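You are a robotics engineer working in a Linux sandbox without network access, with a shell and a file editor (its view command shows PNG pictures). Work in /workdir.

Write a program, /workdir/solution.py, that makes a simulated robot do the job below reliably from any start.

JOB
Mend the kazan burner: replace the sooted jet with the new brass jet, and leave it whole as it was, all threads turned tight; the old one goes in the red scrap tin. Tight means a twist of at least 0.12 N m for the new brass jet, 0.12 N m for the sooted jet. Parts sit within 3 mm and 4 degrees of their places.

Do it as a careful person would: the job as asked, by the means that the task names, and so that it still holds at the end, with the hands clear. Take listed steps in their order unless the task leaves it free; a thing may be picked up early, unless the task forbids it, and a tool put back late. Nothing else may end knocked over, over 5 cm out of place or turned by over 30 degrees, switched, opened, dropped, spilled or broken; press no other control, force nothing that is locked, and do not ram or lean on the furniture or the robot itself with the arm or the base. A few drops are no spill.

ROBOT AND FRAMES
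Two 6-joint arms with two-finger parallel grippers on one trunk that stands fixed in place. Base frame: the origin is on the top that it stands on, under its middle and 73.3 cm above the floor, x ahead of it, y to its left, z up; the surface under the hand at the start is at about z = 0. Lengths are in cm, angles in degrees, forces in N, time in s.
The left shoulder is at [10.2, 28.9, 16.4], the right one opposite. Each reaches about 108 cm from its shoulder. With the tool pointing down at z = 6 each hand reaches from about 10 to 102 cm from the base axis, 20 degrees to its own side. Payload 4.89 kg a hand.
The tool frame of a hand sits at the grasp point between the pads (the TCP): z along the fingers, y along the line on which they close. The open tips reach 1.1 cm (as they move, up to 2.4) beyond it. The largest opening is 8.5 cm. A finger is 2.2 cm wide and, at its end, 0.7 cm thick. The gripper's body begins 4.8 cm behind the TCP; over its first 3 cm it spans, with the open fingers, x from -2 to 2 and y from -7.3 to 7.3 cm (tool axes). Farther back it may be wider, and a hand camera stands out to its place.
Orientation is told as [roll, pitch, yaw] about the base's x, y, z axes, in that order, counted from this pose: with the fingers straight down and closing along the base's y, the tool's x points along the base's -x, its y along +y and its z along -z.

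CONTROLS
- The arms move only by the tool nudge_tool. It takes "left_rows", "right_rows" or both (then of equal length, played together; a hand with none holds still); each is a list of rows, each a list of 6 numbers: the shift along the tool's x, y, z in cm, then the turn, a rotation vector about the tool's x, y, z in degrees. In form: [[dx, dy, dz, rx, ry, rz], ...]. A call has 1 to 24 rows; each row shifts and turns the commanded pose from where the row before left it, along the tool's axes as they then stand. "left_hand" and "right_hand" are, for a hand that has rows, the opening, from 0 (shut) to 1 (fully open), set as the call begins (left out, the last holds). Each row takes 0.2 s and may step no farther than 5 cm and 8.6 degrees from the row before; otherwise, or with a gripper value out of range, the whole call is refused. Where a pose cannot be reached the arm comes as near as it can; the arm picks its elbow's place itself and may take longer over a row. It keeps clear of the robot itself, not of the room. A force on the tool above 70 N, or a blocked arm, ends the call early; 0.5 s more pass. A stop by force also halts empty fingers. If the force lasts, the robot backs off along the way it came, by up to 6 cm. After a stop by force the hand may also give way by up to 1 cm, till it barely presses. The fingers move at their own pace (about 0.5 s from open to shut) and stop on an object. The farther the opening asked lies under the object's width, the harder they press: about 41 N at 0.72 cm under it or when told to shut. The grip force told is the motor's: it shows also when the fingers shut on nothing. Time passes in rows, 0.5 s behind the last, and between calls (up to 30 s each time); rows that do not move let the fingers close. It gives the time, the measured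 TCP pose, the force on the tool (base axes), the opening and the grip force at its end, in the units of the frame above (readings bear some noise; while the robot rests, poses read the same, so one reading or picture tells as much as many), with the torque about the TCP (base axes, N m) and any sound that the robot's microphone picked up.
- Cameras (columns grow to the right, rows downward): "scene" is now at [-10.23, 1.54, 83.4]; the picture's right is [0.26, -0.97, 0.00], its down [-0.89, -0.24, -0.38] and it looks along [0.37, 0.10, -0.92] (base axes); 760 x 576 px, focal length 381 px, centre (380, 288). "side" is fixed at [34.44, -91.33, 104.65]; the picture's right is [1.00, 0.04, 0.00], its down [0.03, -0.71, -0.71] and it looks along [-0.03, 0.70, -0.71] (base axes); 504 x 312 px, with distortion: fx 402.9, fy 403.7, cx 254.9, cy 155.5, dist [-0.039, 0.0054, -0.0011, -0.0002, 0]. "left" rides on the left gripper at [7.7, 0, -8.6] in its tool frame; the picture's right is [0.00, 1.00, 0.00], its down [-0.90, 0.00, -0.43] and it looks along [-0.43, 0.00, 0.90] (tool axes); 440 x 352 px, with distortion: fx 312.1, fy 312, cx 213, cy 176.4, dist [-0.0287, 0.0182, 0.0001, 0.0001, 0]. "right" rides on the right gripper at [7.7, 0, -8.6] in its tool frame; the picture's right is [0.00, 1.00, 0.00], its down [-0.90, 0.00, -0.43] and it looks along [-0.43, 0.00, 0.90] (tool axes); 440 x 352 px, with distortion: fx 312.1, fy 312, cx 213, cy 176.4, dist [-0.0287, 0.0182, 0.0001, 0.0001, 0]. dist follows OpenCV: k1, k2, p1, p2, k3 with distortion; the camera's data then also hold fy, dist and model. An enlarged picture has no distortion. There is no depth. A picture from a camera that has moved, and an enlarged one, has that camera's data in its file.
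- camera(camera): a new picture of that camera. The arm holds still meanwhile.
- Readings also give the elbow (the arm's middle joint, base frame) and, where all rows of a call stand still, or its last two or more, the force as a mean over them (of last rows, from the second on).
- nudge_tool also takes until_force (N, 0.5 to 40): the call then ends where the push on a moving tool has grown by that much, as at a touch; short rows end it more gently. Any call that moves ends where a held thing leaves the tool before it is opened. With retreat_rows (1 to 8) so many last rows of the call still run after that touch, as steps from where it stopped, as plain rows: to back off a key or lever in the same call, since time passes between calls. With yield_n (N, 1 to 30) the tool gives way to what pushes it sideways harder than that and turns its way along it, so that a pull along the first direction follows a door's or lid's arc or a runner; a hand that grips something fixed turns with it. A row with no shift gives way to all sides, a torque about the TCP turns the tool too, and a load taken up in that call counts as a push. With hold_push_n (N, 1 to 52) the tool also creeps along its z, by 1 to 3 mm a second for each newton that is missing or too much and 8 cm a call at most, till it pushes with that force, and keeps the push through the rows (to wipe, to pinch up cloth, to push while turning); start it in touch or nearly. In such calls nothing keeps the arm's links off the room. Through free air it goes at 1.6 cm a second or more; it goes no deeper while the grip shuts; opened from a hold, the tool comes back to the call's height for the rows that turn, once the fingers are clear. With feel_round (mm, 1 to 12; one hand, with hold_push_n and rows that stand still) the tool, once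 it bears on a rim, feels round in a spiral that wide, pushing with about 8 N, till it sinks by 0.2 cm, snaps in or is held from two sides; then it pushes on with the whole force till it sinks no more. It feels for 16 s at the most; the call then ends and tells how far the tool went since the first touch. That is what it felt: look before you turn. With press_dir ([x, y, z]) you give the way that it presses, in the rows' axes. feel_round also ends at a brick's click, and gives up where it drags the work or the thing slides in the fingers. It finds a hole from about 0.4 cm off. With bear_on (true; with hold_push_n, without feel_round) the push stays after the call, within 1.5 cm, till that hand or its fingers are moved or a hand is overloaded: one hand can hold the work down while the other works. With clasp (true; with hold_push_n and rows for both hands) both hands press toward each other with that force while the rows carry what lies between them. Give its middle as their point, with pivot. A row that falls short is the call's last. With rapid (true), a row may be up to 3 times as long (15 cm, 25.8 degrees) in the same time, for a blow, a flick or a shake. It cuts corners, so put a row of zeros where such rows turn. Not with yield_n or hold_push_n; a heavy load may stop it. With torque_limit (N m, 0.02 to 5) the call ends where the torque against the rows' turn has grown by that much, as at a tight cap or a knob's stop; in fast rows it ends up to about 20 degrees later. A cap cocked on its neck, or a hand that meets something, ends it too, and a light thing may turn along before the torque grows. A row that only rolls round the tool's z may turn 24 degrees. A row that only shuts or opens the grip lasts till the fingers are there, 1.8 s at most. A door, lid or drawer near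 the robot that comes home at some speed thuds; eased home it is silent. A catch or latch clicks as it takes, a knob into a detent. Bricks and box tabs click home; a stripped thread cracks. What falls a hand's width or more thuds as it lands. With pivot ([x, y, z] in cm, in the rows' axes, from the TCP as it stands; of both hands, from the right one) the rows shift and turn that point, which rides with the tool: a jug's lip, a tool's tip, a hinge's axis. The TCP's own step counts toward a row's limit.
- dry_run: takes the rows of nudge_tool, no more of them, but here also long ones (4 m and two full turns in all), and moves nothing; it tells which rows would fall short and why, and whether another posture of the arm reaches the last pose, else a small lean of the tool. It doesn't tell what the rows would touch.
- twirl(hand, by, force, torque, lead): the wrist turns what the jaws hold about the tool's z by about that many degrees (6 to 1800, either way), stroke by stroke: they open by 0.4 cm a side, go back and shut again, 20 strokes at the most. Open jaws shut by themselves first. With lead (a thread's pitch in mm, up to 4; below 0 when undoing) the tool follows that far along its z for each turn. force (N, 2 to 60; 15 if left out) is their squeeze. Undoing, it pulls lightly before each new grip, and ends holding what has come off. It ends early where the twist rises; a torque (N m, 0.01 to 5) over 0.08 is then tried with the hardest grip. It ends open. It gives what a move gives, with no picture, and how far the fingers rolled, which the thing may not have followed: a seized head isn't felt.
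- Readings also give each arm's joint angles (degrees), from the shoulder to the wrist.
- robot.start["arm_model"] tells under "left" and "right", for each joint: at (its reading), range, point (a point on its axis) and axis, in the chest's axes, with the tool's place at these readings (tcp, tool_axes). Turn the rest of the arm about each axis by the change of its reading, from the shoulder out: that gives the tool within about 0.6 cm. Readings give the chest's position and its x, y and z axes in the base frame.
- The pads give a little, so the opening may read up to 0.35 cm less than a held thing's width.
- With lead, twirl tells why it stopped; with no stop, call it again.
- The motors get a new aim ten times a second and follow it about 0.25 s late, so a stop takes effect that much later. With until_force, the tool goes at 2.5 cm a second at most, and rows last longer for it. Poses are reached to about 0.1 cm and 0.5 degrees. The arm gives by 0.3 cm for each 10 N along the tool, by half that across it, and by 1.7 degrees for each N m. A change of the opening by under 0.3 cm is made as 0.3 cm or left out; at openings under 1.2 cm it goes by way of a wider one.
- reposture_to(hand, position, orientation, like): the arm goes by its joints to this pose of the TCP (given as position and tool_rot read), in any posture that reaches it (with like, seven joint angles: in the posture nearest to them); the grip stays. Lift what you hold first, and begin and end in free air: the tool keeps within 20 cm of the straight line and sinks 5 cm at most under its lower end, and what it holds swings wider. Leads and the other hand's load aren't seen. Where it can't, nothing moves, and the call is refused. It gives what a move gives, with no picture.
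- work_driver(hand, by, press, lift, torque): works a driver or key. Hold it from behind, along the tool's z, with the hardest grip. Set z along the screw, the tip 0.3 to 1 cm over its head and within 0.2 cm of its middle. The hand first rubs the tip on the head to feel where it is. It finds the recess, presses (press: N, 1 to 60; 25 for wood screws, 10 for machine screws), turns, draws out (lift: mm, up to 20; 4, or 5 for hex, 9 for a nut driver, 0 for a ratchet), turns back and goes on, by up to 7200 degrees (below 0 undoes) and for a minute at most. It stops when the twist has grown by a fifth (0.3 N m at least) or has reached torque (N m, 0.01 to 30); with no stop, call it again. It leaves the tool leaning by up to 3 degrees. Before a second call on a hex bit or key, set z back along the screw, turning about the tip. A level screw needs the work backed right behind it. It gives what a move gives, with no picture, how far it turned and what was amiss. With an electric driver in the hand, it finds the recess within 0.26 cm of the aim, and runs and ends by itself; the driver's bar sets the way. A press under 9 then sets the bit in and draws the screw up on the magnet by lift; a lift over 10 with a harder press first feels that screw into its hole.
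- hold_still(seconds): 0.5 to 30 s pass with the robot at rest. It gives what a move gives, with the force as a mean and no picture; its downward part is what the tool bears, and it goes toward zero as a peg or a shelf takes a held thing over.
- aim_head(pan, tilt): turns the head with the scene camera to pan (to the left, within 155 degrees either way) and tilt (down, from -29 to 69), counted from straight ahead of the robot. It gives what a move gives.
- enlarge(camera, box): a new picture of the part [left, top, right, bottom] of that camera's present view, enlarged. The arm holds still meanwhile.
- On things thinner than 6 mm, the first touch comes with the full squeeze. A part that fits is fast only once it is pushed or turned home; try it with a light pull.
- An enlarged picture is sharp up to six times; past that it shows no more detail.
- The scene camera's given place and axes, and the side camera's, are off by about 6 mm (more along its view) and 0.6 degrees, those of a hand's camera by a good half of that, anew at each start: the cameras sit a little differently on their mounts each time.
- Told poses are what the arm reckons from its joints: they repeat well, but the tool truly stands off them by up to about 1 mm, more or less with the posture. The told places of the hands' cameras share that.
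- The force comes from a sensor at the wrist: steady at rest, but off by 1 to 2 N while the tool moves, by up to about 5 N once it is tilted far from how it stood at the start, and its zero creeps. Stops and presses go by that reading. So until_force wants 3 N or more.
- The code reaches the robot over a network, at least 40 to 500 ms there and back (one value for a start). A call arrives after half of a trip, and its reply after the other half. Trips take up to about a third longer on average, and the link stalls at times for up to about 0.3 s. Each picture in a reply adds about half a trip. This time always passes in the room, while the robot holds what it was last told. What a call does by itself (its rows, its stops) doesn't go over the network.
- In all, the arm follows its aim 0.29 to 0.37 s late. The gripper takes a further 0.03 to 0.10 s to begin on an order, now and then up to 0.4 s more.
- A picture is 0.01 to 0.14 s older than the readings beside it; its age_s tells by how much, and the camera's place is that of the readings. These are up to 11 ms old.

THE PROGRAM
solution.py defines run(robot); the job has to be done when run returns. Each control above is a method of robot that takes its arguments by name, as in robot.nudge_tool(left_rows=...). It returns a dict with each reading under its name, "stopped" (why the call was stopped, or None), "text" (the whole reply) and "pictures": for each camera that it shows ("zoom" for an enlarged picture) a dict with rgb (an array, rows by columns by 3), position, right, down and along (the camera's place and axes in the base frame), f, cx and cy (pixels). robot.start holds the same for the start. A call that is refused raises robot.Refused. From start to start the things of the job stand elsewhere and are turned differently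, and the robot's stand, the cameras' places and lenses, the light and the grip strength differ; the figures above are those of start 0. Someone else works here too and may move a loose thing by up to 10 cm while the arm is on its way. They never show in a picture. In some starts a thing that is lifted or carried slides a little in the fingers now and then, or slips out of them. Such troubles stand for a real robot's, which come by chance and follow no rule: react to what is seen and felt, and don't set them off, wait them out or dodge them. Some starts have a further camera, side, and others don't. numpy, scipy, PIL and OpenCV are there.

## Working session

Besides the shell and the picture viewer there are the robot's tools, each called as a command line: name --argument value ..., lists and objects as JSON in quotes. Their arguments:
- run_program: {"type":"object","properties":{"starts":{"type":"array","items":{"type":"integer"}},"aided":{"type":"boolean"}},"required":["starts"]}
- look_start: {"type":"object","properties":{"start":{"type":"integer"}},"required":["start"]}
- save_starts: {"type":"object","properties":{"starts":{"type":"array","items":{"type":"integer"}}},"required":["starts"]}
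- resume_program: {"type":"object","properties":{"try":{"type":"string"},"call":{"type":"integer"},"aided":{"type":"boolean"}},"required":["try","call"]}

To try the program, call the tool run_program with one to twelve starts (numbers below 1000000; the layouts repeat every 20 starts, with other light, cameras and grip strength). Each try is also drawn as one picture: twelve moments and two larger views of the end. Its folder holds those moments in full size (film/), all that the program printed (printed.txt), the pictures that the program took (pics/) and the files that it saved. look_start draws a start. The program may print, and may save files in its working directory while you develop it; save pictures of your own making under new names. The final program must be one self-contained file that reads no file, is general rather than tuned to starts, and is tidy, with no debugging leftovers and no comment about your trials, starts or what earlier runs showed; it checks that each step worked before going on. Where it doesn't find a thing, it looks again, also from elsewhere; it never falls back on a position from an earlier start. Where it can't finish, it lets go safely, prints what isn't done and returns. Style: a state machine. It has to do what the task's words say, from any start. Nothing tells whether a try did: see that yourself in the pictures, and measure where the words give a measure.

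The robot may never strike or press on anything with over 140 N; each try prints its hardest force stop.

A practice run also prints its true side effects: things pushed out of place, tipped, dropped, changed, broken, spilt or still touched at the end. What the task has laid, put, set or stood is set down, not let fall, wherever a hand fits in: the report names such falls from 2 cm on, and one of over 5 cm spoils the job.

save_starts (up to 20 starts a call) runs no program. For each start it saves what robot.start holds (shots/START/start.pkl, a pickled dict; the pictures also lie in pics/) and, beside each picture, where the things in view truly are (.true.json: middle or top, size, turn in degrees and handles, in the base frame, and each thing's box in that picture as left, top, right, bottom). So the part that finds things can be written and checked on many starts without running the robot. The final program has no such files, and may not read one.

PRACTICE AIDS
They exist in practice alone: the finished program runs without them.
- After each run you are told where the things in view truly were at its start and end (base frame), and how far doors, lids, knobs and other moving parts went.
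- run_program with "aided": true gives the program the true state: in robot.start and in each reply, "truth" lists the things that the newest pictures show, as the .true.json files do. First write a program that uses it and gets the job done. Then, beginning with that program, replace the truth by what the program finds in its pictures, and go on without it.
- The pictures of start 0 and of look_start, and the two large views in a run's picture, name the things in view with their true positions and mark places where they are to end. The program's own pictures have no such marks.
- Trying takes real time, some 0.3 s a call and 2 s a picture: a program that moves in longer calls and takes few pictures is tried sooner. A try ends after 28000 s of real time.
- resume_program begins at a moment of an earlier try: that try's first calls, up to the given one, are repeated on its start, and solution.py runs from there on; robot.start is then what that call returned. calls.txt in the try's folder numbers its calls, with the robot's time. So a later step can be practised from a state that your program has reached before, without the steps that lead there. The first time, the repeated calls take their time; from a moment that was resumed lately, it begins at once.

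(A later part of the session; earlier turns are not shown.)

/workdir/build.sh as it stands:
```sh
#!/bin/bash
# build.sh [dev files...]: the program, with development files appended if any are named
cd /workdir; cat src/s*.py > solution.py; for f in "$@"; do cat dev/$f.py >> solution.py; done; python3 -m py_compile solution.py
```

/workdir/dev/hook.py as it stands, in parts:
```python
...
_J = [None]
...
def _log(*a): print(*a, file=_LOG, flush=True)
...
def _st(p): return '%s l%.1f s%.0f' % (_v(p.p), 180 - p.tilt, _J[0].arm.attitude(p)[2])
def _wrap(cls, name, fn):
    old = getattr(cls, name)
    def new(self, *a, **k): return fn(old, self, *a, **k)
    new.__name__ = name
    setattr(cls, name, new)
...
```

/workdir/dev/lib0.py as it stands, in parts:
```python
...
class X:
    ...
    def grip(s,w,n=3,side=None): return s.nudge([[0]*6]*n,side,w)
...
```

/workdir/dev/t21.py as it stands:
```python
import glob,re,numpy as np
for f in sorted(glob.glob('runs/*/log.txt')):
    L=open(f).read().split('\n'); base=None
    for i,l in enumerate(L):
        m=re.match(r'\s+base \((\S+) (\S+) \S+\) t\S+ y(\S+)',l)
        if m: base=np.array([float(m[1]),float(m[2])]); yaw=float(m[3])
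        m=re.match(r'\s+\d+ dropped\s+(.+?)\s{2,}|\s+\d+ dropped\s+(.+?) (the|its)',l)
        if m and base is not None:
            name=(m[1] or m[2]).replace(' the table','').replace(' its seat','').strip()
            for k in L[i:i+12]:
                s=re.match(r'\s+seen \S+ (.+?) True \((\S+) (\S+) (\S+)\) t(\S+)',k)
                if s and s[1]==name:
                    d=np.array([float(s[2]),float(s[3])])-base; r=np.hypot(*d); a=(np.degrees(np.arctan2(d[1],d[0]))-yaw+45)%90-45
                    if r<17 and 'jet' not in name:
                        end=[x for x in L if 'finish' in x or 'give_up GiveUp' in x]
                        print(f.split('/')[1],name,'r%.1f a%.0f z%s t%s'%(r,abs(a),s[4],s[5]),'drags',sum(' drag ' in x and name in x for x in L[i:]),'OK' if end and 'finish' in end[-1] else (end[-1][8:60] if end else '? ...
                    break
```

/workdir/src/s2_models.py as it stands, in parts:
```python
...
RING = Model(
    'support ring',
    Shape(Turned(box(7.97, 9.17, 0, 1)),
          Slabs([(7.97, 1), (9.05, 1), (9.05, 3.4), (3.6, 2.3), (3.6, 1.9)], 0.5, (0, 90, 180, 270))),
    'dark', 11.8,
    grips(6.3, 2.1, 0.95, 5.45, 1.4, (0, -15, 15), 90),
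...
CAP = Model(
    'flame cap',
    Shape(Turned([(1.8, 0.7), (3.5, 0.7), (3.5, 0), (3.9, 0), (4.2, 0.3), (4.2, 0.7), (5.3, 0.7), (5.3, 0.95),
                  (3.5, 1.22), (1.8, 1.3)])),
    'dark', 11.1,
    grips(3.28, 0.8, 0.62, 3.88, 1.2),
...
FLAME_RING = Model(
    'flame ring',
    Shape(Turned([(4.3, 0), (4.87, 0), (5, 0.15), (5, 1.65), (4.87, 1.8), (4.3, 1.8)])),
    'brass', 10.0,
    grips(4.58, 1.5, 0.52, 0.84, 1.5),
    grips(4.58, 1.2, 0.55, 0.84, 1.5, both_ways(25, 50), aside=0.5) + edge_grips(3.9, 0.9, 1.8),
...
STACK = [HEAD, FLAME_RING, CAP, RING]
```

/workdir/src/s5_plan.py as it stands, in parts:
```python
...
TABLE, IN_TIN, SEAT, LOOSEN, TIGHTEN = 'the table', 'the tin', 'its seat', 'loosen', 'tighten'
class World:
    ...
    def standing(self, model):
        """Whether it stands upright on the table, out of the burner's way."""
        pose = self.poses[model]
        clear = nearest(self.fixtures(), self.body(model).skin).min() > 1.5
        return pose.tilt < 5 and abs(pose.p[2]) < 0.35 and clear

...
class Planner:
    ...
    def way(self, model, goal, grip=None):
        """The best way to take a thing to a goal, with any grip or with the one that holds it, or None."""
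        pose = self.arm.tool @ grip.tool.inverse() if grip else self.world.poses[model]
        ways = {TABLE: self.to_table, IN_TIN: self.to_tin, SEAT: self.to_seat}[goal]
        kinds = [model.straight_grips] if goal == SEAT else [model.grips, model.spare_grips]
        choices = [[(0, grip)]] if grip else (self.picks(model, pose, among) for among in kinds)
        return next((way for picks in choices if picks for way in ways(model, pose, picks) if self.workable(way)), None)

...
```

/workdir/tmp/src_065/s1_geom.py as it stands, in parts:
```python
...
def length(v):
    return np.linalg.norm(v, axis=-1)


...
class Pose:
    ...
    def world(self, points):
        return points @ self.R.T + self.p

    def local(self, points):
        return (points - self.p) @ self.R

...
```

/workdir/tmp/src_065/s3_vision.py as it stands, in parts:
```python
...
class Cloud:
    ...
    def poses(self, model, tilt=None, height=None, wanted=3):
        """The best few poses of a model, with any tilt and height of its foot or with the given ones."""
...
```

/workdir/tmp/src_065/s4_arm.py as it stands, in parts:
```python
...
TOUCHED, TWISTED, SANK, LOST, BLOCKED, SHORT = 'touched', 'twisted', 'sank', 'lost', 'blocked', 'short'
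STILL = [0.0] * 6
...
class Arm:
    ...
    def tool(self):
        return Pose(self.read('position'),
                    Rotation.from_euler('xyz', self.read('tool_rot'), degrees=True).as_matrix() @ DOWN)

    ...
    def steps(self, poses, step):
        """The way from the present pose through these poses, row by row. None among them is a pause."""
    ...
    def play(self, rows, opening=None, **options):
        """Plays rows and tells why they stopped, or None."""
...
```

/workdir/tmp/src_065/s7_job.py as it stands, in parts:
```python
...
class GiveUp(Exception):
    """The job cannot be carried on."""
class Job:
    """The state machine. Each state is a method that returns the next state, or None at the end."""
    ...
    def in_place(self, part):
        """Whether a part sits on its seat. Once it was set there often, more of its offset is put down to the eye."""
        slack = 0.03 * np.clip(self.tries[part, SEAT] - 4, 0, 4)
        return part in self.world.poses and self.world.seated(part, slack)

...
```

```bash
cd /workdir; timeout 560 python3 dev/t22.py src_065 2>&1
```

```text
 0 b[37 15] y-90 | [64 14] post4.8 z15 n31 tin28 | [60 34] post6.0 z15 n37 tin28 | [37 15] post6.0 z15 n37 tin28 | [37 15] post4.8 z15 n31 tin28 cpu14
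 1 b[37 15] y-90 | [64 14] post4.9 z15 n31 tin31 | [64 34] post5.6 z15 n41 tin31 | [37 15] post5.6 z15 n41 tin31 | [37 15] post4.9 z15 n31 tin31 cpu15
 2 b[37 15] y-90 | [62 36] post4.9 z15 n51 tin31 | [44 -6] post5.1 z16 n29 tin17 | [37 15] post5.1 z16 n29 tin17 | [37 15] post4.9 z15 n51 tin31 cpu14
 3 b[37  5] y-90 | [38 56] post2.0 z16 n52 tin19 | [60 24] post2.9 z16 n33 tin19 | [37  5] post2.9 z16 n33 tin19 | [37  5] post2.0 z16 n52 tin19 cpu20
 4 b[37  5] y-90 | [60 48] post1.3 z16 n46 tin21 | [64 18] post6.2 z14 n47 tin21 | [37  5] post6.2 z14 n47 tin21 | [37  5] post1.3 z16 n46 tin21 cpu18
 5 b[37 15] y-90 | [36 64] post2.3 z16 n49 tin26 | [42 44] post6.2 z15 n32 tin26 | [37 15] post6.2 z15 n32 tin26 | [37 15] post2.3 z16 n49 tin26 cpu18
 6 b[32 10] y-90 | [60 10] post4.8 z15 n31 tin29 | [38 46] post2.1 z16 n41 tin29 | [32 10] post2.1 z16 n41 tin29 | [32 10] post4.8 z15 n31 tin29 cpu16
 7 b[32 10] y-90 | [60 32] post6.0 z15 n40 tin20 | [54 10] post5.1 z16 n28 tin20 | [32 10] post5.1 z16 n28 tin20 | [32 10] post6.0 z15 n40 tin20 cpu15
 8 b[37 15] y-90 | [64 58] post2.1 z16 n49 tin31 | [44 -6] post5.1 z16 n29 tin17 | [37 15] post5.1 z16 n29 tin17 | [37 15] post2.1 z16 n49 tin31 cpu18
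 9 b[32 10] y-90 | [36 60] post1.1 z16 n50 tin22 | [42 40] post1.4 z16 n34 tin22 | [32 10] post1.4 z16 n34 tin22 | [32 10] post1.2 z16 n50 tin22 cpu18
10 b[32 10] y-90 | [62 10] post4.6 z15 n33 tin23 | [60 28] post5.2 z16 n41 tin23 | [32 10] post5.2 z16 n41 tin23 | [32 10] post4.6 z15 n33 tin23 cpu15
11 b[32 10] y-90 | [36 60] post1.1 z16 n50 tin28 | [42 40] post1.4 z16 n34 tin28 | [32 10] post1.4 z16 n34 tin28 | [32 10] post1.1 z16 n50 tin28 cpu19
12 b[32 10] y-90 | [60 52] post2.8 z16 n50 tin19 | [60 28] post5.8 z15 n50 tin19 | [32 10] post5.8 z15 n50 tin19 | [32 10] post2.8 z16 n50 tin19 cpu19
13 b[37 15] y-90 | [64 12] post4.5 z15 n31 tin31 | [62 32] post5.4 z16 n38 tin31 | [37 15] post5.4 z16 n38 tin31 | [37 15] post4.5 z15 n31 tin31 cpu15
14 b[32 10] y-90 | [34 62] post1.2 z16 n52 tin24 | [ 38 -12] post4.7 z16 n29 tin18 | [32 10] post4.7 z16 n29 tin18 | [32 10] post1.3 z16 n53 tin24 cpu19
15 b[32 10] y-90 | [36 62] post5.0 z15 n52 tin26 | [58 28] post5.5 z16 n50 tin26 | [32 10] post5.5 z16 n50 tin26 | [32 10] post5.0 z15 n52 tin26 cpu22
16 b[32 10] y-90 | [36 60] post1.2 z16 n50 tin18 | [42 40] post1.4 z16 n35 tin18 | [32 10] post1.4 z16 n35 tin18 | [32 10] post1.2 z16 n50 tin18 cpu20
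17 b[37 15] y-90 | [36 64] post2.3 z16 n49 tin29 | [58 28] post5.0 z16 n43 tin29 | [37 15] post5.0 z16 n43 tin29 | [37 15] post2.3 z16 n49 tin29 cpu19
18 b[37 15] y-90 | [36 64] post2.3 z16 n48 tin19 | [60 36] post4.4 z16 n49 tin19 | [37 15] post4.4 z16 n49 tin19 | [37 15] post2.3 z16 n48 tin19 cpu19
19 b[32 10] y-90 | [ 30 -18] post5.3 z15 n32 tin19 | [60 26] post6.1 z15 n49 tin28 | [32 10] post6.1 z15 n49 tin28 | [32 10] post5.3 z15 n32 tin19 cpu16
```

```bash
cd /workdir; cat > dev/x_gap.py <<'E'

# ---- development only: takes some parts off and on again, and lets go of them once a trip beside the burner
_RNG = [None]; _ARMED = [None]; _PH = [0]; _DONE = set()
_DROP, _OFF, _CYCLES, _RHO, _SALT = (CAP, FLAME_RING), (RING, CAP, FLAME_RING), 2, (4.0, 13.0), 1
def _errand(job):
    w = job.world
    while _PH[0] < 2 * _CYCLES:
        if _PH[0] % 2 == 0:
            for m in _OFF:
                if not w.standing(m): return m, TABLE
        else:
            for level, part in enumerate(STACK):
                if part is RING and RING not in _DROP: break
                if not job.in_place(part) or part in job.fallen:
                    for upper in reversed(STACK[level + 1:]):
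                        if not w.standing(upper): return upper, TABLE
                    return part, SEAT if w.poses[part].tilt < 15 else TABLE
        _PH[0] += 1; job.tries.clear(); _DONE.clear(); job.planner.blocked.clear(); _log('PHASE', _PH[0])
    raise GiveUp('DONE')
Job.errand = _errand
def _carry(old, job):
    if _RNG[0] is None: _RNG[0] = np.random.default_rng(int(abs(job.world.base.p.sum()) * 1e5) % 100000 + _SALT)
    far = length(job.way.place.p - job.arm.tool.p) > 14
    _ARMED[0] = _RNG[0].uniform(*_RHO) if far and job.thing in _DROP and job.thing not in _DONE and (job.goal == SEAT or _PH[0] % 2 == 0) else None
    try: return old(job)
    finally: _ARMED[0] = None
_wrap(Job, 'carry', _carry)
def _follow2(old, arm, poses, step, *a, **k):
    if _ARMED[0] is None: return old(arm, poses, step, *a, **k)
    job = _J[0]; steps = arm.steps(poses, 0.6); rho = _ARMED[0]; _ARMED[0] = None
    r = np.array([length((p.world(job.grip.tool.local(job.thing.shape.middle)) - job.world.base.p)[:2]) for p in steps])
    n = int(np.abs(r - rho).argmin())
    if abs(r[n] - rho) > 1 or n < 3: return old(arm, poses, step, *a, **k)
    stop = old(arm, steps[n % 3 or 3:n + 1:3], 2.5)
    if stop: return stop
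    _DONE.add(job.thing); _log('        DROP', job.thing.name, 'rho %.1f' % r[n], _st(arm.tool))
    arm.play([STILL] * 2, job.grip.opening); arm.play([STILL] * 3)
    return LOST
_wrap(Arm, 'follow', _follow2)
E
./build.sh hook x_gap
```

```text
(no output)
```

run_program --starts '[303,304,305,306,309,312,300,302]' --aided true

```text
start 303: the program ran to its end; ended at 1420 s after 838 calls; force stops 0; side effects: none; picture: runs/072_start303/film.png
truly, at the start (base frame, cm): burner head middle [37.0, 5.0, 6.9], turned -90.0 degrees; brass flame ring middle [37.0, 5.0, 10.9], turned -90.0 degrees; flame cap middle [37.0, 5.0, 11.8], turned -90.0 degrees; kazan support ring middle [37.0, 5.0, 13.5], turned -90.0 degrees; new brass jet middle [24.5, -27.3, 1.2], turned -119.0 degrees; gorelka scrap top [20.4, -3.8, 0.4], turned 74.0 degrees; leaflet middle [62.7, -10.7, 13.3], turned -99.0 degrees
truly, at the end (base frame, cm): burner head middle [37.1, 5.0, 6.9], turned -88.0 degrees; brass flame ring middle [37.0, 4.9, 10.9], turned 122.0 degrees; flame cap middle [37.1, 5.0, 11.8], turned -46.0 degrees; kazan support ring middle [39.9, 54.0, 1.7], turned -90.0 degrees; new brass jet middle [24.5, -27.3, 1.2], turned -119.0 degrees; sooted jet middle [37.0, 5.0, 6.1], turned -90.0 degrees; gorelka scrap top [20.4, -3.8, 0.4], turned 74.0 degrees; red scrap tin middle [20.4, -3.8, 1.3], turned 74.0 degrees
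Stopped (DONE). Not done: the new jet is not tight on the burner; the old jet is not in the tin; the support ring is not in its place.

start 304: the program ran to its end; ended at 1475 s after 735 calls; force stops 0; side effects: gorelka crown was dropped, not set down; gorelka cap was dropped, not set down; picture: runs/072_start304/film.png
truly, at the start (base frame, cm): burner head middle [37.0, 5.0, 6.9], turned -90.0 degrees; brass flame ring middle [37.0, 5.0, 10.9], turned -90.0 degrees; flame cap middle [37.0, 5.0, 11.8], turned -90.0 degrees; kazan support ring middle [37.0, 5.0, 13.5], turned -90.0 degrees; new brass jet middle [39.5, -9.8, 1.2], turned 104.0 degrees; gorelka scrap top [20.4, -7.9, 0.4], turned -86.0 degrees; leaflet middle [63.5, -15.4, 13.3], turned -97.0 degrees
truly, at the end (base frame, cm): burner head middle [37.0, 5.0, 6.9], turned -100.0 degrees; brass flame ring middle [37.0, 5.0, 10.9], turned -176.0 degrees; flame cap middle [36.9, 5.0, 11.8], turned -43.0 degrees; kazan support ring middle [38.0, 54.1, 1.7], turned -90.0 degrees; new brass jet middle [39.5, -9.8, 1.2], turned 104.0 degrees; sooted jet middle [37.0, 5.0, 6.1], turned -90.0 degrees; gorelka scrap top [20.4, -7.9, 0.4], turned -86.0 degrees; red scrap tin middle [20.4, -7.9, 1.3], turned -86.0 degrees
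Stopped (DONE). Not done: the new jet is not tight on the burner; the old jet is not in the tin; the support ring is not in its place.

start 305: the program ran to its end; ended at 1112 s after 658 calls; force stops 0; side effects: none; picture: runs/072_start305/film.png
truly, at the start (base frame, cm): burner head middle [37.0, 15.0, 6.9], turned -90.0 degrees; brass flame ring middle [37.0, 15.0, 10.9], turned -90.0 degrees; flame cap middle [37.0, 15.0, 11.8], turned -90.0 degrees; kazan support ring middle [37.0, 15.0, 13.5], turned -90.0 degrees; new brass jet middle [13.4, 4.7, 1.2], turned 82.0 degrees; gorelka scrap top [30.4, -10.1, 0.4], turned 175.0 degrees; leaflet middle [64.3, -15.6, 13.3], turned -85.0 degrees; red scrap tin middle [30.4, -10.1, 1.3], turned 175.0 degrees
truly, at the end (base frame, cm): burner head middle [37.0, 15.0, 6.9], turned -88.0 degrees; brass flame ring middle [37.0, 14.9, 10.9], turned 130.0 degrees; flame cap middle [37.0, 15.0, 11.8], turned 141.0 degrees; kazan support ring middle [64.1, 58.0, 1.7], turned -90.0 degrees; new brass jet middle [13.4, 4.7, 1.2], turned 82.0 degrees; sooted jet middle [37.0, 15.0, 6.1], turned -90.0 degrees; gorelka scrap top [30.4, -10.1, 0.4], turned 175.0 degrees
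Stopped (DONE). Not done: the new jet is not tight on the burner; the old jet is not in the tin; the support ring is not in its place.

start 306: the program ran to its end; ended at 1847 s after 931 calls; force stops 0; side effects: none; picture: runs/072_start306/film.png
truly, at the start (base frame, cm): burner head middle [32.0, 10.0, 6.9], turned -90.0 degrees; brass flame ring middle [32.0, 10.0, 10.9], turned -90.0 degrees; flame cap middle [32.0, 10.0, 11.8], turned -90.0 degrees; kazan support ring middle [32.0, 10.0, 13.5], turned -90.0 degrees; new brass jet middle [30.3, -8.5, 1.2], turned 135.0 degrees; gorelka scrap top [16.0, -14.0, 0.4], turned -15.0 degrees; leaflet middle [59.1, -21.8, 13.3], turned -88.0 degrees
truly, at the end (base frame, cm): burner head middle [32.0, 10.1, 6.9], turned -89.0 degrees; brass flame ring middle [32.0, 10.1, 10.9], turned 117.0 degrees; flame cap middle [32.1, 10.0, 11.8], turned 179.0 degrees; kazan support ring middle [57.9, 58.0, 1.7], turned -90.0 degrees; new brass jet middle [30.3, -8.5, 1.2], turned 135.0 degrees; sooted jet middle [32.0, 10.0, 6.1], turned -90.0 degrees; gorelka scrap top [16.0, -14.0, 0.4], turned -15.0 degrees
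Stopped (DONE). Not done: the new jet is not tight on the burner; the old jet is not in the tin; the support ring is not in its place.

start 309: the program ran to its end; ended at 1259 s after 771 calls; force stops 0; side effects: none; picture: runs/072_start309/film.png
truly, at the start (base frame, cm): burner head middle [32.0, 10.0, 6.9], turned -90.0 degrees; brass flame ring middle [32.0, 10.0, 10.9], turned -90.0 degrees; flame cap middle [32.0, 10.0, 11.8], turned -90.0 degrees; kazan support ring middle [32.0, 10.0, 13.5], turned -90.0 degrees; new brass jet middle [9.5, -3.7, 1.2], turned 35.0 degrees; sooted jet middle [32.0, 10.0, 6.1], turned -90.0 degrees; gorelka scrap top [22.2, -9.8, 0.4], turned 55.0 degrees; leaflet middle [56.6, -15.7, 13.3], turned -86.0 degrees; red scrap tin middle [22.2, -9.8, 1.3], turned 55.0 degrees
truly, at the end (base frame, cm): burner head middle [32.0, 10.0, 6.9], turned -88.0 degrees; brass flame ring middle [31.9, 10.0, 10.9], turned -82.0 degrees; flame cap middle [31.9, 10.1, 11.8], turned -110.0 degrees; kazan support ring middle [60.0, 54.0, 1.7], turned -90.0 degrees; new brass jet middle [9.5, -3.7, 1.2], turned 35.0 degrees; sooted jet middle [32.0, 10.0, 6.1], turned -90.0 degrees; gorelka scrap top [22.2, -9.8, 0.4], turned 55.0 degrees; red scrap tin middle [22.2, -9.8, 1.3], turned 55.0 degrees
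Stopped (DONE). Not done: the new jet is not tight on the burner; the old jet is not in the tin; the support ring is not in its place.

start 312: the program ran to its end; ended at 1938 s after 930 calls; force stops 0; side effects: none; picture: runs/072_start312/film.png
truly, at the start (base frame, cm): burner head middle [32.0, 10.0, 6.9], turned -90.0 degrees; brass flame ring middle [32.0, 10.0, 10.9], turned -90.0 degrees; flame cap middle [32.0, 10.0, 11.8], turned -90.0 degrees; kazan support ring middle [32.0, 10.0, 13.5], turned -90.0 degrees; new brass jet middle [14.1, -11.2, 1.2], turned -139.0 degrees; gorelka scrap top [27.8, -8.6, 0.4], turned 48.0 degrees; leaflet middle [55.9, -7.2, 13.3], turned -99.0 degrees; red scrap tin middle [27.8, -8.6, 1.3], turned 48.0 degrees
truly, at the end (base frame, cm): burner head middle [32.0, 10.1, 6.9], turned -117.0 degrees; brass flame ring middle [32.0, 10.1, 10.9], turned 160.0 degrees; flame cap middle [32.0, 10.0, 11.8], turned 83.0 degrees; kazan support ring middle [59.8, 54.0, 1.7], turned -90.0 degrees; new brass jet middle [14.1, -11.2, 1.2], turned -139.0 degrees; sooted jet middle [32.0, 10.0, 6.1], turned -90.0 degrees; gorelka scrap top [27.8, -8.6, 0.4], turned 48.0 degrees; leaflet middle [55.9, -7.2, 13.3], turned -99.0 degrees; red scrap tin middle [27.8, -8.6, 1.3], turned 48.0 degrees
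Stopped (DONE). Not done: the new jet is not tight on the burner; the old jet is not in the tin; the support ring is not in its place.

start 300: the program ran to its end; ended at 1470 s after 830 calls; force stops 0; side effects: none; picture: runs/072_start300/film.png
truly, at the start (base frame, cm): burner head middle [37.0, 15.0, 6.9], turned -90.0 degrees; brass flame ring middle [37.0, 15.0, 10.9], turned -90.0 degrees; flame cap middle [37.0, 15.0, 11.8], turned -90.0 degrees; kazan support ring middle [37.0, 15.0, 13.5], turned -90.0 degrees; new brass jet middle [20.9, -0.3, 1.2], turned 26.0 degrees; gorelka scrap top [28.2, -11.5, 0.4], turned 38.0 degrees; leaflet middle [52.6, -19.4, 13.3], turned -106.0 degrees; red scrap tin middle [28.2, -11.5, 1.3], turned 38.0 degrees
truly, at the end (base frame, cm): burner head middle [37.0, 15.0, 6.9], turned -91.0 degrees; brass flame ring middle [37.0, 14.9, 10.9], turned 85.0 degrees; flame cap middle [37.0, 15.0, 11.8], turned -30.0 degrees; kazan support ring middle [64.1, 58.2, 1.7], turned -90.0 degrees; new brass jet middle [20.9, -0.3, 1.2], turned 26.0 degrees; sooted jet middle [37.0, 15.0, 6.1], turned -90.0 degrees; gorelka scrap top [28.2, -11.5, 0.4], turned 38.0 degrees
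Stopped (DONE). Not done: the new jet is not tight on the burner; the old jet is not in the tin; the support ring is not in its place.

start 302: the program ran to its end; ended at 1679 s after 820 calls; force stops 0; side effects: none; picture: runs/072_start302/film.png
truly, at the start (base frame, cm): burner head middle [37.0, 15.0, 6.9], turned -90.0 degrees; brass flame ring middle [37.0, 15.0, 10.9], turned -90.0 degrees; flame cap middle [37.0, 15.0, 11.8], turned -90.0 degrees; kazan support ring middle [37.0, 15.0, 13.5], turned -90.0 degrees; new brass jet middle [27.5, -3.8, 1.2], turned 153.0 degrees; leaflet middle [65.1, 1.1, 13.3], turned -93.0 degrees; red scrap tin middle [29.0, -15.0, 1.3], turned -90.0 degrees
truly, at the end (base frame, cm): burner head middle [37.0, 15.0, 6.9], turned -115.0 degrees; brass flame ring middle [37.1, 15.0, 10.9], turned -59.0 degrees; flame cap middle [37.0, 15.0, 11.8], turned -159.0 degrees; kazan support ring middle [64.1, 58.0, 1.7], turned -90.0 degrees; new brass jet middle [27.5, -3.8, 1.2], turned 153.0 degrees; sooted jet middle [37.0, 15.0, 6.1], turned -90.0 degrees; gorelka scrap top [29.0, -15.0, 0.4], turned -90.0 degrees; leaflet middle [65.1, 1.1, 13.3], turned -93.0 degrees
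Stopped (DONE). Not done: the new jet is not tight on the burner; the old jet is not in the tin; the support ring is not in its place.
```

```bash
cd /workdir; cat runs/072_*/log.txt | grep -c DROP; cat runs/072_*/log.txt | grep -c ' dropped '; for d in runs/072_*; do echo "$d drags $(grep -c ' drag ' $d/log.txt) diverts $(grep -c ' divert ' $d/log.txt) searches $(grep -c ' search ' $d/log.txt) False $(grep -c ' False ' $d/log.txt) blocked $(grep -c 'stop blocked' $d/log.txt) plans $(grep -c ' plan ' $d/log.txt)"; done; python3 dev/t21.py | grep 072 | awk '{print $1,$3,$4,$5,$6,$7}' | sed 's/072_start//' | tr '\n' ';'
```

```text
64
70
runs/072_start300 drags 0 diverts 0 searches 8 False 0 blocked 0 plans 22
runs/072_start302 drags 0 diverts 0 searches 8 False 0 blocked 0 plans 22
runs/072_start303 drags 0 diverts 0 searches 8 False 0 blocked 0 plans 23
runs/072_start304 drags 0 diverts 0 searches 8 False 0 blocked 0 plans 19
runs/072_start305 drags 0 diverts 0 searches 8 False 0 blocked 0 plans 16
runs/072_start306 drags 0 diverts 0 searches 15 False 7 blocked 0 plans 21
runs/072_start309 drags 0 diverts 0 searches 8 False 0 blocked 0 plans 23
runs/072_start312 drags 0 diverts 0 searches 11 False 0 blocked 0 plans 26
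300 ring r15.9 a9 z-0.08 t0.4;300 cap r15.5 a3 z1.27 t179.6;300 cap r14.9 a3 z1.30 t179.6;300 cap r14.8 a4 z1.26 t179.6;302 ring r12.9 a7 z0.36 t4.9;302 ring r9.7 a2 z0.53 t7.5;302 cap r15.9 a1 z0.07 t0.7;302 ring r7.4 a2 z2.11 t10.3;302 ring r14.4 a2 z1.25 t0.7;303 cap r12.7 a6 z0.06 t0.6;303 ring r10.2 a1 z1.33 t17.2;303 cap r9.0 a4 z0.73 t10.7;303 ring r9.9 a6 z1.35 t17.3;303 cap r16.2 a1 z0.05 t1.2;304 cap r8.3 a2 z0.93 t0.9;304 ring r13.0 a1 z1.15 t14.1;304 cap r13.0 a2 z0.11 t1.3;304 ring r14.5 a11 z-0.16 t0.3;305 cap r13.3 a3 z0.16 t0.7;305 cap r13.1 a6 z0.13 t1.0;305 ring r16.8 a1 z-0.04 t0.3;305 ring r13.7 a3 z-0.05 t0.4;305 cap r14.5 a12 z0.16 t1.7;306 ring r16.7 a1 z-0.18 t0.0;306 cap r11.9 a2 z0.50 t6.4;306 cap r13.0 a1 z0.03 t1.0;306 cap r14.5 a14 z0.05 t0.4;306 ring r12.8 a7 z0.37 t5.0;306 cap r16.8 a13 z-0.02 t0.2;309 ring r16.3 a1 z-0.08 t0.5;312 cap r7.8 a2 z1.19 t15.7;312 head r0.1 a11 z2.99 t0.9;312 ring r15.6 a6 z-0.11 t0.4;312 ring r14.4 a2 z-0.08 t0.4;312 cap r12.2 a1 z1.69 t174.6;
```

```bash
cd /workdir; grep -n -B3 -A3 ' False ' runs/072_start306/log.txt | cut -c1-170 | head -50; sed -i 's/^_DROP, _OFF.*/_DROP, _OFF, _CYCLES, _RHO, _SALT = (HEAD, RING), (RING, CAP, FLAME_RING, HEAD), 1, (3.0, 13.0), 1/' dev/x_gap.py; ./build.sh hook x_gap
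```

```text
42-  397 carry       flame cap      the table cpu0.4  w 3.46 z 6.11
43-        stop touched (54.61 24.04 4.63) l70.2 s90 w 3.46 F [-2.7 -2.3 -5.4] Tz 0.26 
44-  406 set_down    flame cap      the table cpu0.0  
45:        seen v35-36 flame cap False None err  true t90 y-2.0 
46-  419 locate      flame cap      the table cpu2.1  
47:        seen v40-41 flame cap False (59.35 28.04 5.46) t90.6 y159 ag 0.50 su 0.34 err  true t90 y-2.0 rival t87 su 0.25
48:        seen v42-43 flame cap False (31.97 10.03 9.98) t2.4 y-90 ag 0.47 su 0.36 err  true t90 y-2.0 rival t36 su 0.26
49-  469 search      flame cap      the table cpu9.6  
50:        seen v51-52 flame cap False (59.34 28.04 5.43) t90.8 y-68 ag 0.49 su 0.35 err  true t90 y-2.0 rival t89 su 0.26
51:        seen v53-54 flame cap False (32.01 10.15 10.11) t3.8 y-90 ag 0.47 su 0.35 err  true t90 y-2.0 
52-  550 search      flame cap      the table cpu14.2  
53:        seen v58-59 flame cap False (59.34 28.03 5.42) t90.6 y123 ag 0.48 su 0.34 err  true t90 y-2.0 rival t88 su 0.26
54:        seen v60-63 flame cap False (31.67 9.96 9.16) t13.6 y-89 ag 0.55 su 0.43 err  true t90 y-2.0 
55-  616 search      flame cap      the table cpu10.9  
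56-        seen v71-72 flame cap True (59.37 28.04 5.47) t90.7 y101 ag 0.46 su 0.33 err (-0.05 -0.01 0.16) true t90 y-2.0 rival t130 su 0.24
57-  680 search      flame cap      the table cpu6.1  
```

run_program --starts '[301,307,308,310,311,313,315,316,317,318]' --aided true

```text
start 301: the program ran to its end; ended at 1192 s after 601 calls; force stops 0; side effects: none; picture: runs/073_start301/film.png
truly, at the start (base frame, cm): burner head middle [37.0, 15.0, 6.9], turned -90.0 degrees; brass flame ring middle [37.0, 15.0, 10.9], turned -90.0 degrees; flame cap middle [37.0, 15.0, 11.8], turned -90.0 degrees; kazan support ring middle [37.0, 15.0, 13.5], turned -90.0 degrees; new brass jet middle [25.0, 0.0, 1.2], turned -105.0 degrees; gorelka scrap top [29.0, -15.0, 0.4], turned -90.0 degrees; leaflet middle [60.0, -19.1, 13.3], turned -84.0 degrees; red scrap tin middle [29.0, -15.0, 1.3], turned -90.0 degrees
truly, at the end (base frame, cm): burner head middle [36.9, 14.9, 6.9], turned 63.0 degrees; brass flame ring middle [37.0, 14.9, 10.9], turned -91.0 degrees; flame cap middle [36.9, 14.8, 11.8], turned -90.0 degrees; kazan support ring middle [37.0, 14.9, 13.5], turned -90.0 degrees; new brass jet middle [25.0, 0.0, 1.2], turned -105.0 degrees; sooted jet middle [37.0, 15.0, 6.1], turned -90.0 degrees; gorelka scrap top [29.0, -15.0, 0.4], turned -90.0 degrees
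Stopped (DONE). Not done: the new jet is not tight on the burner; the old jet is not in the tin.

start 307: the program ran to its end; ended at 1156 s after 582 calls; force stops 0; side effects: none; picture: runs/073_start307/film.png
truly, at the start (base frame, cm): burner head middle [32.0, 10.0, 6.9], turned -90.0 degrees; brass flame ring middle [32.0, 10.0, 10.9], turned -90.0 degrees; flame cap middle [32.0, 10.0, 11.8], turned -90.0 degrees; kazan support ring middle [32.0, 10.0, 13.5], turned -90.0 degrees; new brass jet middle [33.5, -21.9, 1.2], turned -52.0 degrees; gorelka scrap top [30.7, -10.4, 0.4], turned -97.0 degrees; leaflet middle [48.8, -22.5, 13.3], turned -87.0 degrees; red scrap tin middle [30.7, -10.4, 1.3], turned -97.0 degrees
truly, at the end (base frame, cm): burner head middle [32.0, 9.9, 6.9], turned -177.0 degrees; brass flame ring middle [31.9, 10.0, 10.9], turned -91.0 degrees; flame cap middle [32.0, 10.1, 11.8], turned -90.0 degrees; kazan support ring middle [32.0, 10.1, 13.5], turned 90.0 degrees; new brass jet middle [33.5, -21.9, 1.2], turned -52.0 degrees; sooted jet middle [32.0, 10.0, 6.1], turned -86.0 degrees; gorelka scrap top [30.7, -10.4, 0.4], turned -97.0 degrees
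Stopped (DONE). Not done: the new jet is not tight on the burner; the old jet is not in the tin.

start 308: the program ran to its end; ended at 1128 s after 636 calls; force stops 0; side effects: none; picture: runs/073_start308/film.png
truly, at the start (base frame, cm): burner head middle [37.0, 15.0, 6.9], turned -90.0 degrees; brass flame ring middle [37.0, 15.0, 10.9], turned -90.0 degrees; flame cap middle [37.0, 15.0, 11.8], turned -90.0 degrees; kazan support ring middle [37.0, 15.0, 13.5], turned -90.0 degrees; new brass jet middle [23.5, 10.2, 1.2], turned -19.0 degrees; gorelka scrap top [29.0, -15.0, 0.4], turned -90.0 degrees; leaflet middle [65.4, -3.5, 13.3], turned -90.0 degrees; red scrap tin middle [29.0, -15.0, 1.3], turned -90.0 degrees
truly, at the end (base frame, cm): burner head middle [37.0, 15.0, 6.9], turned 53.0 degrees; brass flame ring middle [37.0, 15.0, 10.9], turned -91.0 degrees; flame cap middle [36.9, 15.0, 11.8], turned -89.0 degrees; kazan support ring middle [37.1, 15.0, 13.5], turned 180.0 degrees; new brass jet middle [23.5, 10.2, 1.2], turned -19.0 degrees; sooted jet middle [37.0, 15.0, 6.1], turned -90.0 degrees; gorelka scrap top [29.0, -15.0, 0.4], turned -90.0 degrees
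Stopped (DONE). Not done: the new jet is not tight on the burner; the old jet is not in the tin.

start 310: the program ran to its end; ended at 1158 s after 675 calls; force stops 0; side effects: none; picture: runs/073_start310/film.png
truly, at the start (base frame, cm): burner head middle [32.0, 10.0, 6.9], turned -90.0 degrees; brass flame ring middle [32.0, 10.0, 10.9], turned -90.0 degrees; flame cap middle [32.0, 10.0, 11.8], turned -90.0 degrees; kazan support ring middle [32.0, 10.0, 13.5], turned -90.0 degrees; new brass jet middle [25.1, -1.7, 1.2], turned 84.0 degrees; gorelka scrap top [28.4, -13.1, 0.4], turned -7.0 degrees; leaflet middle [57.0, -22.3, 13.3], turned -86.0 degrees; red scrap tin middle [28.4, -13.1, 1.3], turned -7.0 degrees
truly, at the end (base frame, cm): burner head middle [32.0, 10.0, 6.9], turned -91.0 degrees; brass flame ring middle [32.1, 10.0, 10.9], turned -93.0 degrees; flame cap middle [32.2, 9.9, 11.8], turned -95.0 degrees; kazan support ring middle [31.9, 10.0, 13.5], turned 90.0 degrees; new brass jet middle [25.1, -1.7, 1.2], turned 84.0 degrees; sooted jet middle [32.0, 10.0, 6.1], turned -90.0 degrees; gorelka scrap top [28.4, -13.1, 0.4], turned -7.0 degrees
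Stopped (DONE). Not done: the new jet is not tight on the burner; the old jet is not in the tin.

start 311: the program ran to its end; ended at 1325 s after 679 calls; force stops 0; side effects: none; picture: runs/073_start311/film.png
truly, at the start (base frame, cm): burner head middle [32.0, 10.0, 6.9], turned -90.0 degrees; brass flame ring middle [32.0, 10.0, 10.9], turned -90.0 degrees; flame cap middle [32.0, 10.0, 11.8], turned -90.0 degrees; kazan support ring middle [32.0, 10.0, 13.5], turned -90.0 degrees; new brass jet middle [13.0, 5.3, 1.2], turned 107.0 degrees; gorelka scrap top [13.7, -10.9, 0.4], turned 93.0 degrees; leaflet middle [54.5, -13.0, 13.3], turned -90.0 degrees
truly, at the end (base frame, cm): burner head middle [32.1, 10.0, 6.9], turned -127.0 degrees; brass flame ring middle [32.1, 9.9, 10.9], turned -97.0 degrees; flame cap middle [32.1, 9.9, 11.8], turned -101.0 degrees; kazan support ring middle [32.1, 10.0, 13.5], turned 0.0 degrees; new brass jet middle [13.0, 5.3, 1.2], turned 107.0 degrees; sooted jet middle [32.0, 10.0, 6.1], turned -90.0 degrees; gorelka scrap top [13.7, -10.9, 0.4], turned 93.0 degrees; red scrap tin middle [13.7, -10.9, 1.3], turned 93.0 degrees
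Stopped (DONE). Not done: the new jet is not tight on the burner; the old jet is not in the tin.

start 313: the program ran to its end; ended at 1158 s after 613 calls; force stops 0; side effects: none; picture: runs/073_start313/film.png
truly, at the start (base frame, cm): burner head middle [37.0, 15.0, 6.9], turned -90.0 degrees; brass flame ring middle [37.0, 15.0, 10.9], turned -90.0 degrees; flame cap middle [37.0, 15.0, 11.8], turned -90.0 degrees; kazan support ring middle [37.0, 15.0, 13.5], turned -90.0 degrees; new brass jet middle [16.4, -6.1, 1.2], turned 37.0 degrees; gorelka scrap top [29.0, -15.0, 0.4], turned -90.0 degrees; leaflet middle [64.6, -20.3, 13.3], turned -90.0 degrees; red scrap tin middle [29.0, -15.0, 1.3], turned -90.0 degrees
truly, at the end (base frame, cm): burner head middle [37.1, 15.0, 6.9], turned 45.0 degrees; brass flame ring middle [37.0, 15.0, 10.9], turned -92.0 degrees; flame cap middle [36.9, 15.0, 11.8], turned -90.0 degrees; kazan support ring middle [37.0, 14.9, 13.5], turned 180.0 degrees; new brass jet middle [16.4, -6.1, 1.2], turned 37.0 degrees; sooted jet middle [37.0, 15.0, 6.1], turned -89.0 degrees; gorelka scrap top [29.0, -15.0, 0.4], turned -90.0 degrees
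Stopped (DONE). Not done: the new jet is not tight on the burner; the old jet is not in the tin.

start 315: the program ran to its end; ended at 1101 s after 555 calls; force stops 0; side effects: none; picture: runs/073_start315/film.png
truly, at the start (base frame, cm): burner head middle [32.0, 10.0, 6.9], turned -90.0 degrees; brass flame ring middle [32.0, 10.0, 10.9], turned -90.0 degrees; flame cap middle [32.0, 10.0, 11.8], turned -90.0 degrees; kazan support ring middle [32.0, 10.0, 13.5], turned -90.0 degrees; new brass jet middle [32.0, -8.8, 1.2], turned -95.0 degrees; gorelka scrap top [14.1, -8.9, 0.4], turned -26.0 degrees; leaflet middle [52.8, -5.9, 13.3], turned -90.0 degrees
truly, at the end (base frame, cm): burner head middle [32.0, 10.1, 6.9], turned 41.0 degrees; brass flame ring middle [32.0, 10.1, 10.9], turned -92.0 degrees; flame cap middle [32.0, 10.2, 11.8], turned -91.0 degrees; kazan support ring middle [31.9, 10.0, 13.5], turned -90.0 degrees; new brass jet middle [12.4, -36.1, 1.2], turned 35.0 degrees; sooted jet middle [32.0, 10.0, 6.1], turned -90.0 degrees; gorelka scrap top [14.1, -8.9, 0.4], turned -26.0 degrees; leaflet middle [52.8, -5.9, 13.3], turned -90.0 degrees
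Stopped (DONE). Not done: the new jet is not tight on the burner; the old jet is not in the tin.

start 316: the program ran to its end; ended at 1073 s after 650 calls; force stops 0; side effects: none; picture: runs/073_start316/film.png
truly, at the start (base frame, cm): burner head middle [32.0, 10.0, 6.9], turned -90.0 degrees; brass flame ring middle [32.0, 10.0, 10.9], turned -90.0 degrees; flame cap middle [32.0, 10.0, 11.8], turned -90.0 degrees; kazan support ring middle [32.0, 10.0, 13.5], turned -90.0 degrees; new brass jet middle [14.8, -2.3, 1.2], turned -162.0 degrees; gorelka scrap top [25.3, -6.7, 0.4], turned -35.0 degrees; leaflet middle [57.3, -15.0, 13.3], turned -96.0 degrees; red scrap tin middle [25.3, -6.7, 1.3], turned -35.0 degrees
truly, at the end (base frame, cm): burner head middle [32.1, 10.0, 6.9], turned 135.0 degrees; brass flame ring middle [32.0, 9.9, 10.9], turned -89.0 degrees; flame cap middle [31.9, 9.8, 11.8], turned -98.0 degrees; kazan support ring middle [31.9, 9.9, 13.5], turned -179.0 degrees; new brass jet middle [14.8, -2.3, 1.2], turned -162.0 degrees; sooted jet middle [32.0, 10.0, 6.1], turned -90.0 degrees; gorelka scrap top [25.3, -6.7, 0.4], turned -35.0 degrees; red scrap tin middle [25.3, -6.7, 1.3], turned -35.0 degrees
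Stopped (DONE). Not done: the new jet is not tight on the burner; the old jet is not in the tin.

start 317: the program ran to its end; ended at 1359 s after 704 calls; force stops 0; side effects: none; picture: runs/073_start317/film.png
truly, at the start (base frame, cm): burner head middle [37.0, 15.0, 6.9], turned -90.0 degrees; brass flame ring middle [37.0, 15.0, 10.9], turned -90.0 degrees; flame cap middle [37.0, 15.0, 11.8], turned -90.0 degrees; kazan support ring middle [37.0, 15.0, 13.5], turned -90.0 degrees; new brass jet middle [19.1, -2.4, 1.2], turned 170.0 degrees; sooted jet middle [37.0, 15.0, 6.1], turned -90.0 degrees; gorelka scrap top [25.5, -12.0, 0.4], turned 76.0 degrees; leaflet middle [64.3, -7.3, 13.3], turned -86.0 degrees; red scrap tin middle [25.5, -12.0, 1.3], turned 76.0 degrees
truly, at the end (base frame, cm): burner head middle [37.1, 15.0, 6.9], turned 102.0 degrees; brass flame ring middle [37.1, 15.0, 10.9], turned -88.0 degrees; flame cap middle [37.0, 15.0, 11.8], turned -90.0 degrees; kazan support ring middle [37.1, 15.1, 13.5], turned -180.0 degrees; new brass jet middle [19.1, -2.4, 1.2], turned 170.0 degrees; sooted jet middle [37.0, 15.0, 6.1], turned -90.0 degrees; gorelka scrap top [25.5, -12.0, 0.4], turned 76.0 degrees
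Stopped (DONE). Not done: the new jet is not tight on the burner; the old jet is not in the tin.

start 318: the program ran to its end; ended at 1305 s after 631 calls; force stops 0; side effects: none; picture: runs/073_start318/film.png
truly, at the start (base frame, cm): burner head middle [37.0, 15.0, 6.9], turned -90.0 degrees; brass flame ring middle [37.0, 15.0, 10.9], turned -90.0 degrees; flame cap middle [37.0, 15.0, 11.8], turned -90.0 degrees; kazan support ring middle [37.0, 15.0, 13.5], turned -90.0 degrees; new brass jet middle [19.5, -10.4, 1.2], turned 177.0 degrees; gorelka scrap top [34.0, -4.0, 0.4], turned -86.0 degrees; leaflet middle [61.0, -0.6, 13.3], turned -99.0 degrees; red scrap tin middle [34.0, -4.0, 1.3], turned -86.0 degrees
truly, at the end (base frame, cm): burner head middle [37.0, 15.1, 6.9], turned 77.0 degrees; brass flame ring middle [37.0, 15.1, 10.9], turned -90.0 degrees; flame cap middle [37.0, 15.1, 11.8], turned -90.0 degrees; kazan support ring middle [36.9, 15.1, 13.5], turned -180.0 degrees; new brass jet middle [19.5, -10.4, 1.2], turned 177.0 degrees; sooted jet middle [37.0, 15.0, 6.1], turned -90.0 degrees; gorelka scrap top [34.0, -4.0, 0.4], turned -86.0 degrees
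Stopped (DONE). Not done: the new jet is not tight on the burner; the old jet is not in the tin.
```

```bash
cd /workdir; cat runs/073_*/log.txt | grep -c ' dropped '; grep -h -E 'DROP|new brass' runs/073_start315/log.txt | cut -c1-120; ./build.sh; cp -r src tmp/src_074; cp solution.py tmp/solution_074.py; wc -l solution.py; awk 'length>120' solution.py | wc -l; grep -n -E 'truth|pickle|open\(|_log|start[0-9]' solution.py; python3 -m pyflakes solution.py 2>/dev/null; diff tmp/solution_065.py solution.py
```

```text
45
        seen v13-14 new brass jet True (32.12 -7.27 1.22) t91.1 y-96 ag 0.94 su 0.78 err (-0.04 0.03 -0.01) true t90 y-9
  113 locate      new brass jet            cpu3.7  
        DROP support ring rho 9.9 (24.54 0.19 18.63) l0.7 s-91
        seen v26-27 new brass jet False None err  true t90 y35.0 
  226 locate      new brass jet  the table cpu0.5  
        seen v31-32 new brass jet True (13.31 -37.29 1.19) t91.0 y125 ag 0.96 su 0.80 err (0.03 0.04 -0.01) true t90 y35
  258 search      new brass jet  the table cpu7.6  
        DROP burner head rho 5.6 (32.60 19.15 17.68) l0.4 s-1
        DROP burner head rho 4.0 (32.93 10.69 21.22) l0.1 s-158
        DROP support ring rho 3.8 (30.28 -0.00 18.62) l0.3 s-12
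1861 solution.py
0
370a371
> POSTS = np.array([8.8 * heading(angle) for angle in (45, 135, 225, 315)])
1261a1263,1268
>     def snag(self, path, model, grip):
>         """The cost of carrying the cap or the flame ring over a post, which would fit through its hole."""
>         places = np.array([tool.world(grip.tool.local(model.shape.middle)) for tool in path])
>         gap = length((places[:, None] - self.world.base.world(POSTS))[..., :2]).min()
>         return 4 * max(0, 5.8 - gap) * (model in (CAP, FLAME_RING))
> 
1281a1289
>         risk = heights.mean() + heights.max() + 0.25 * abs(bulge) + self.snag(path, *load) if load else 0
1283,1284c1291
<         return (50 * tight + (heights.mean() + heights.max() + 0.25 * abs(bulge) if load else 0),
<                 path[:1] + pause + path[1:] + [None, end + (safe[-1] - end.p[2]) * Z])
---
>         return 50 * tight + risk, path[:1] + pause + path[1:] + [None, end + (safe[-1] - end.p[2]) * Z]
1291c1298
<         bulges = both_ways(5, 10, 20) if length((end.p - self.arm.tool.p)[:2]) > 12 else ()
---
>         bulges = both_ways(3, 6, 10, 15, 20) if length((end.p - self.arm.tool.p)[:2]) > 12 else ()
```

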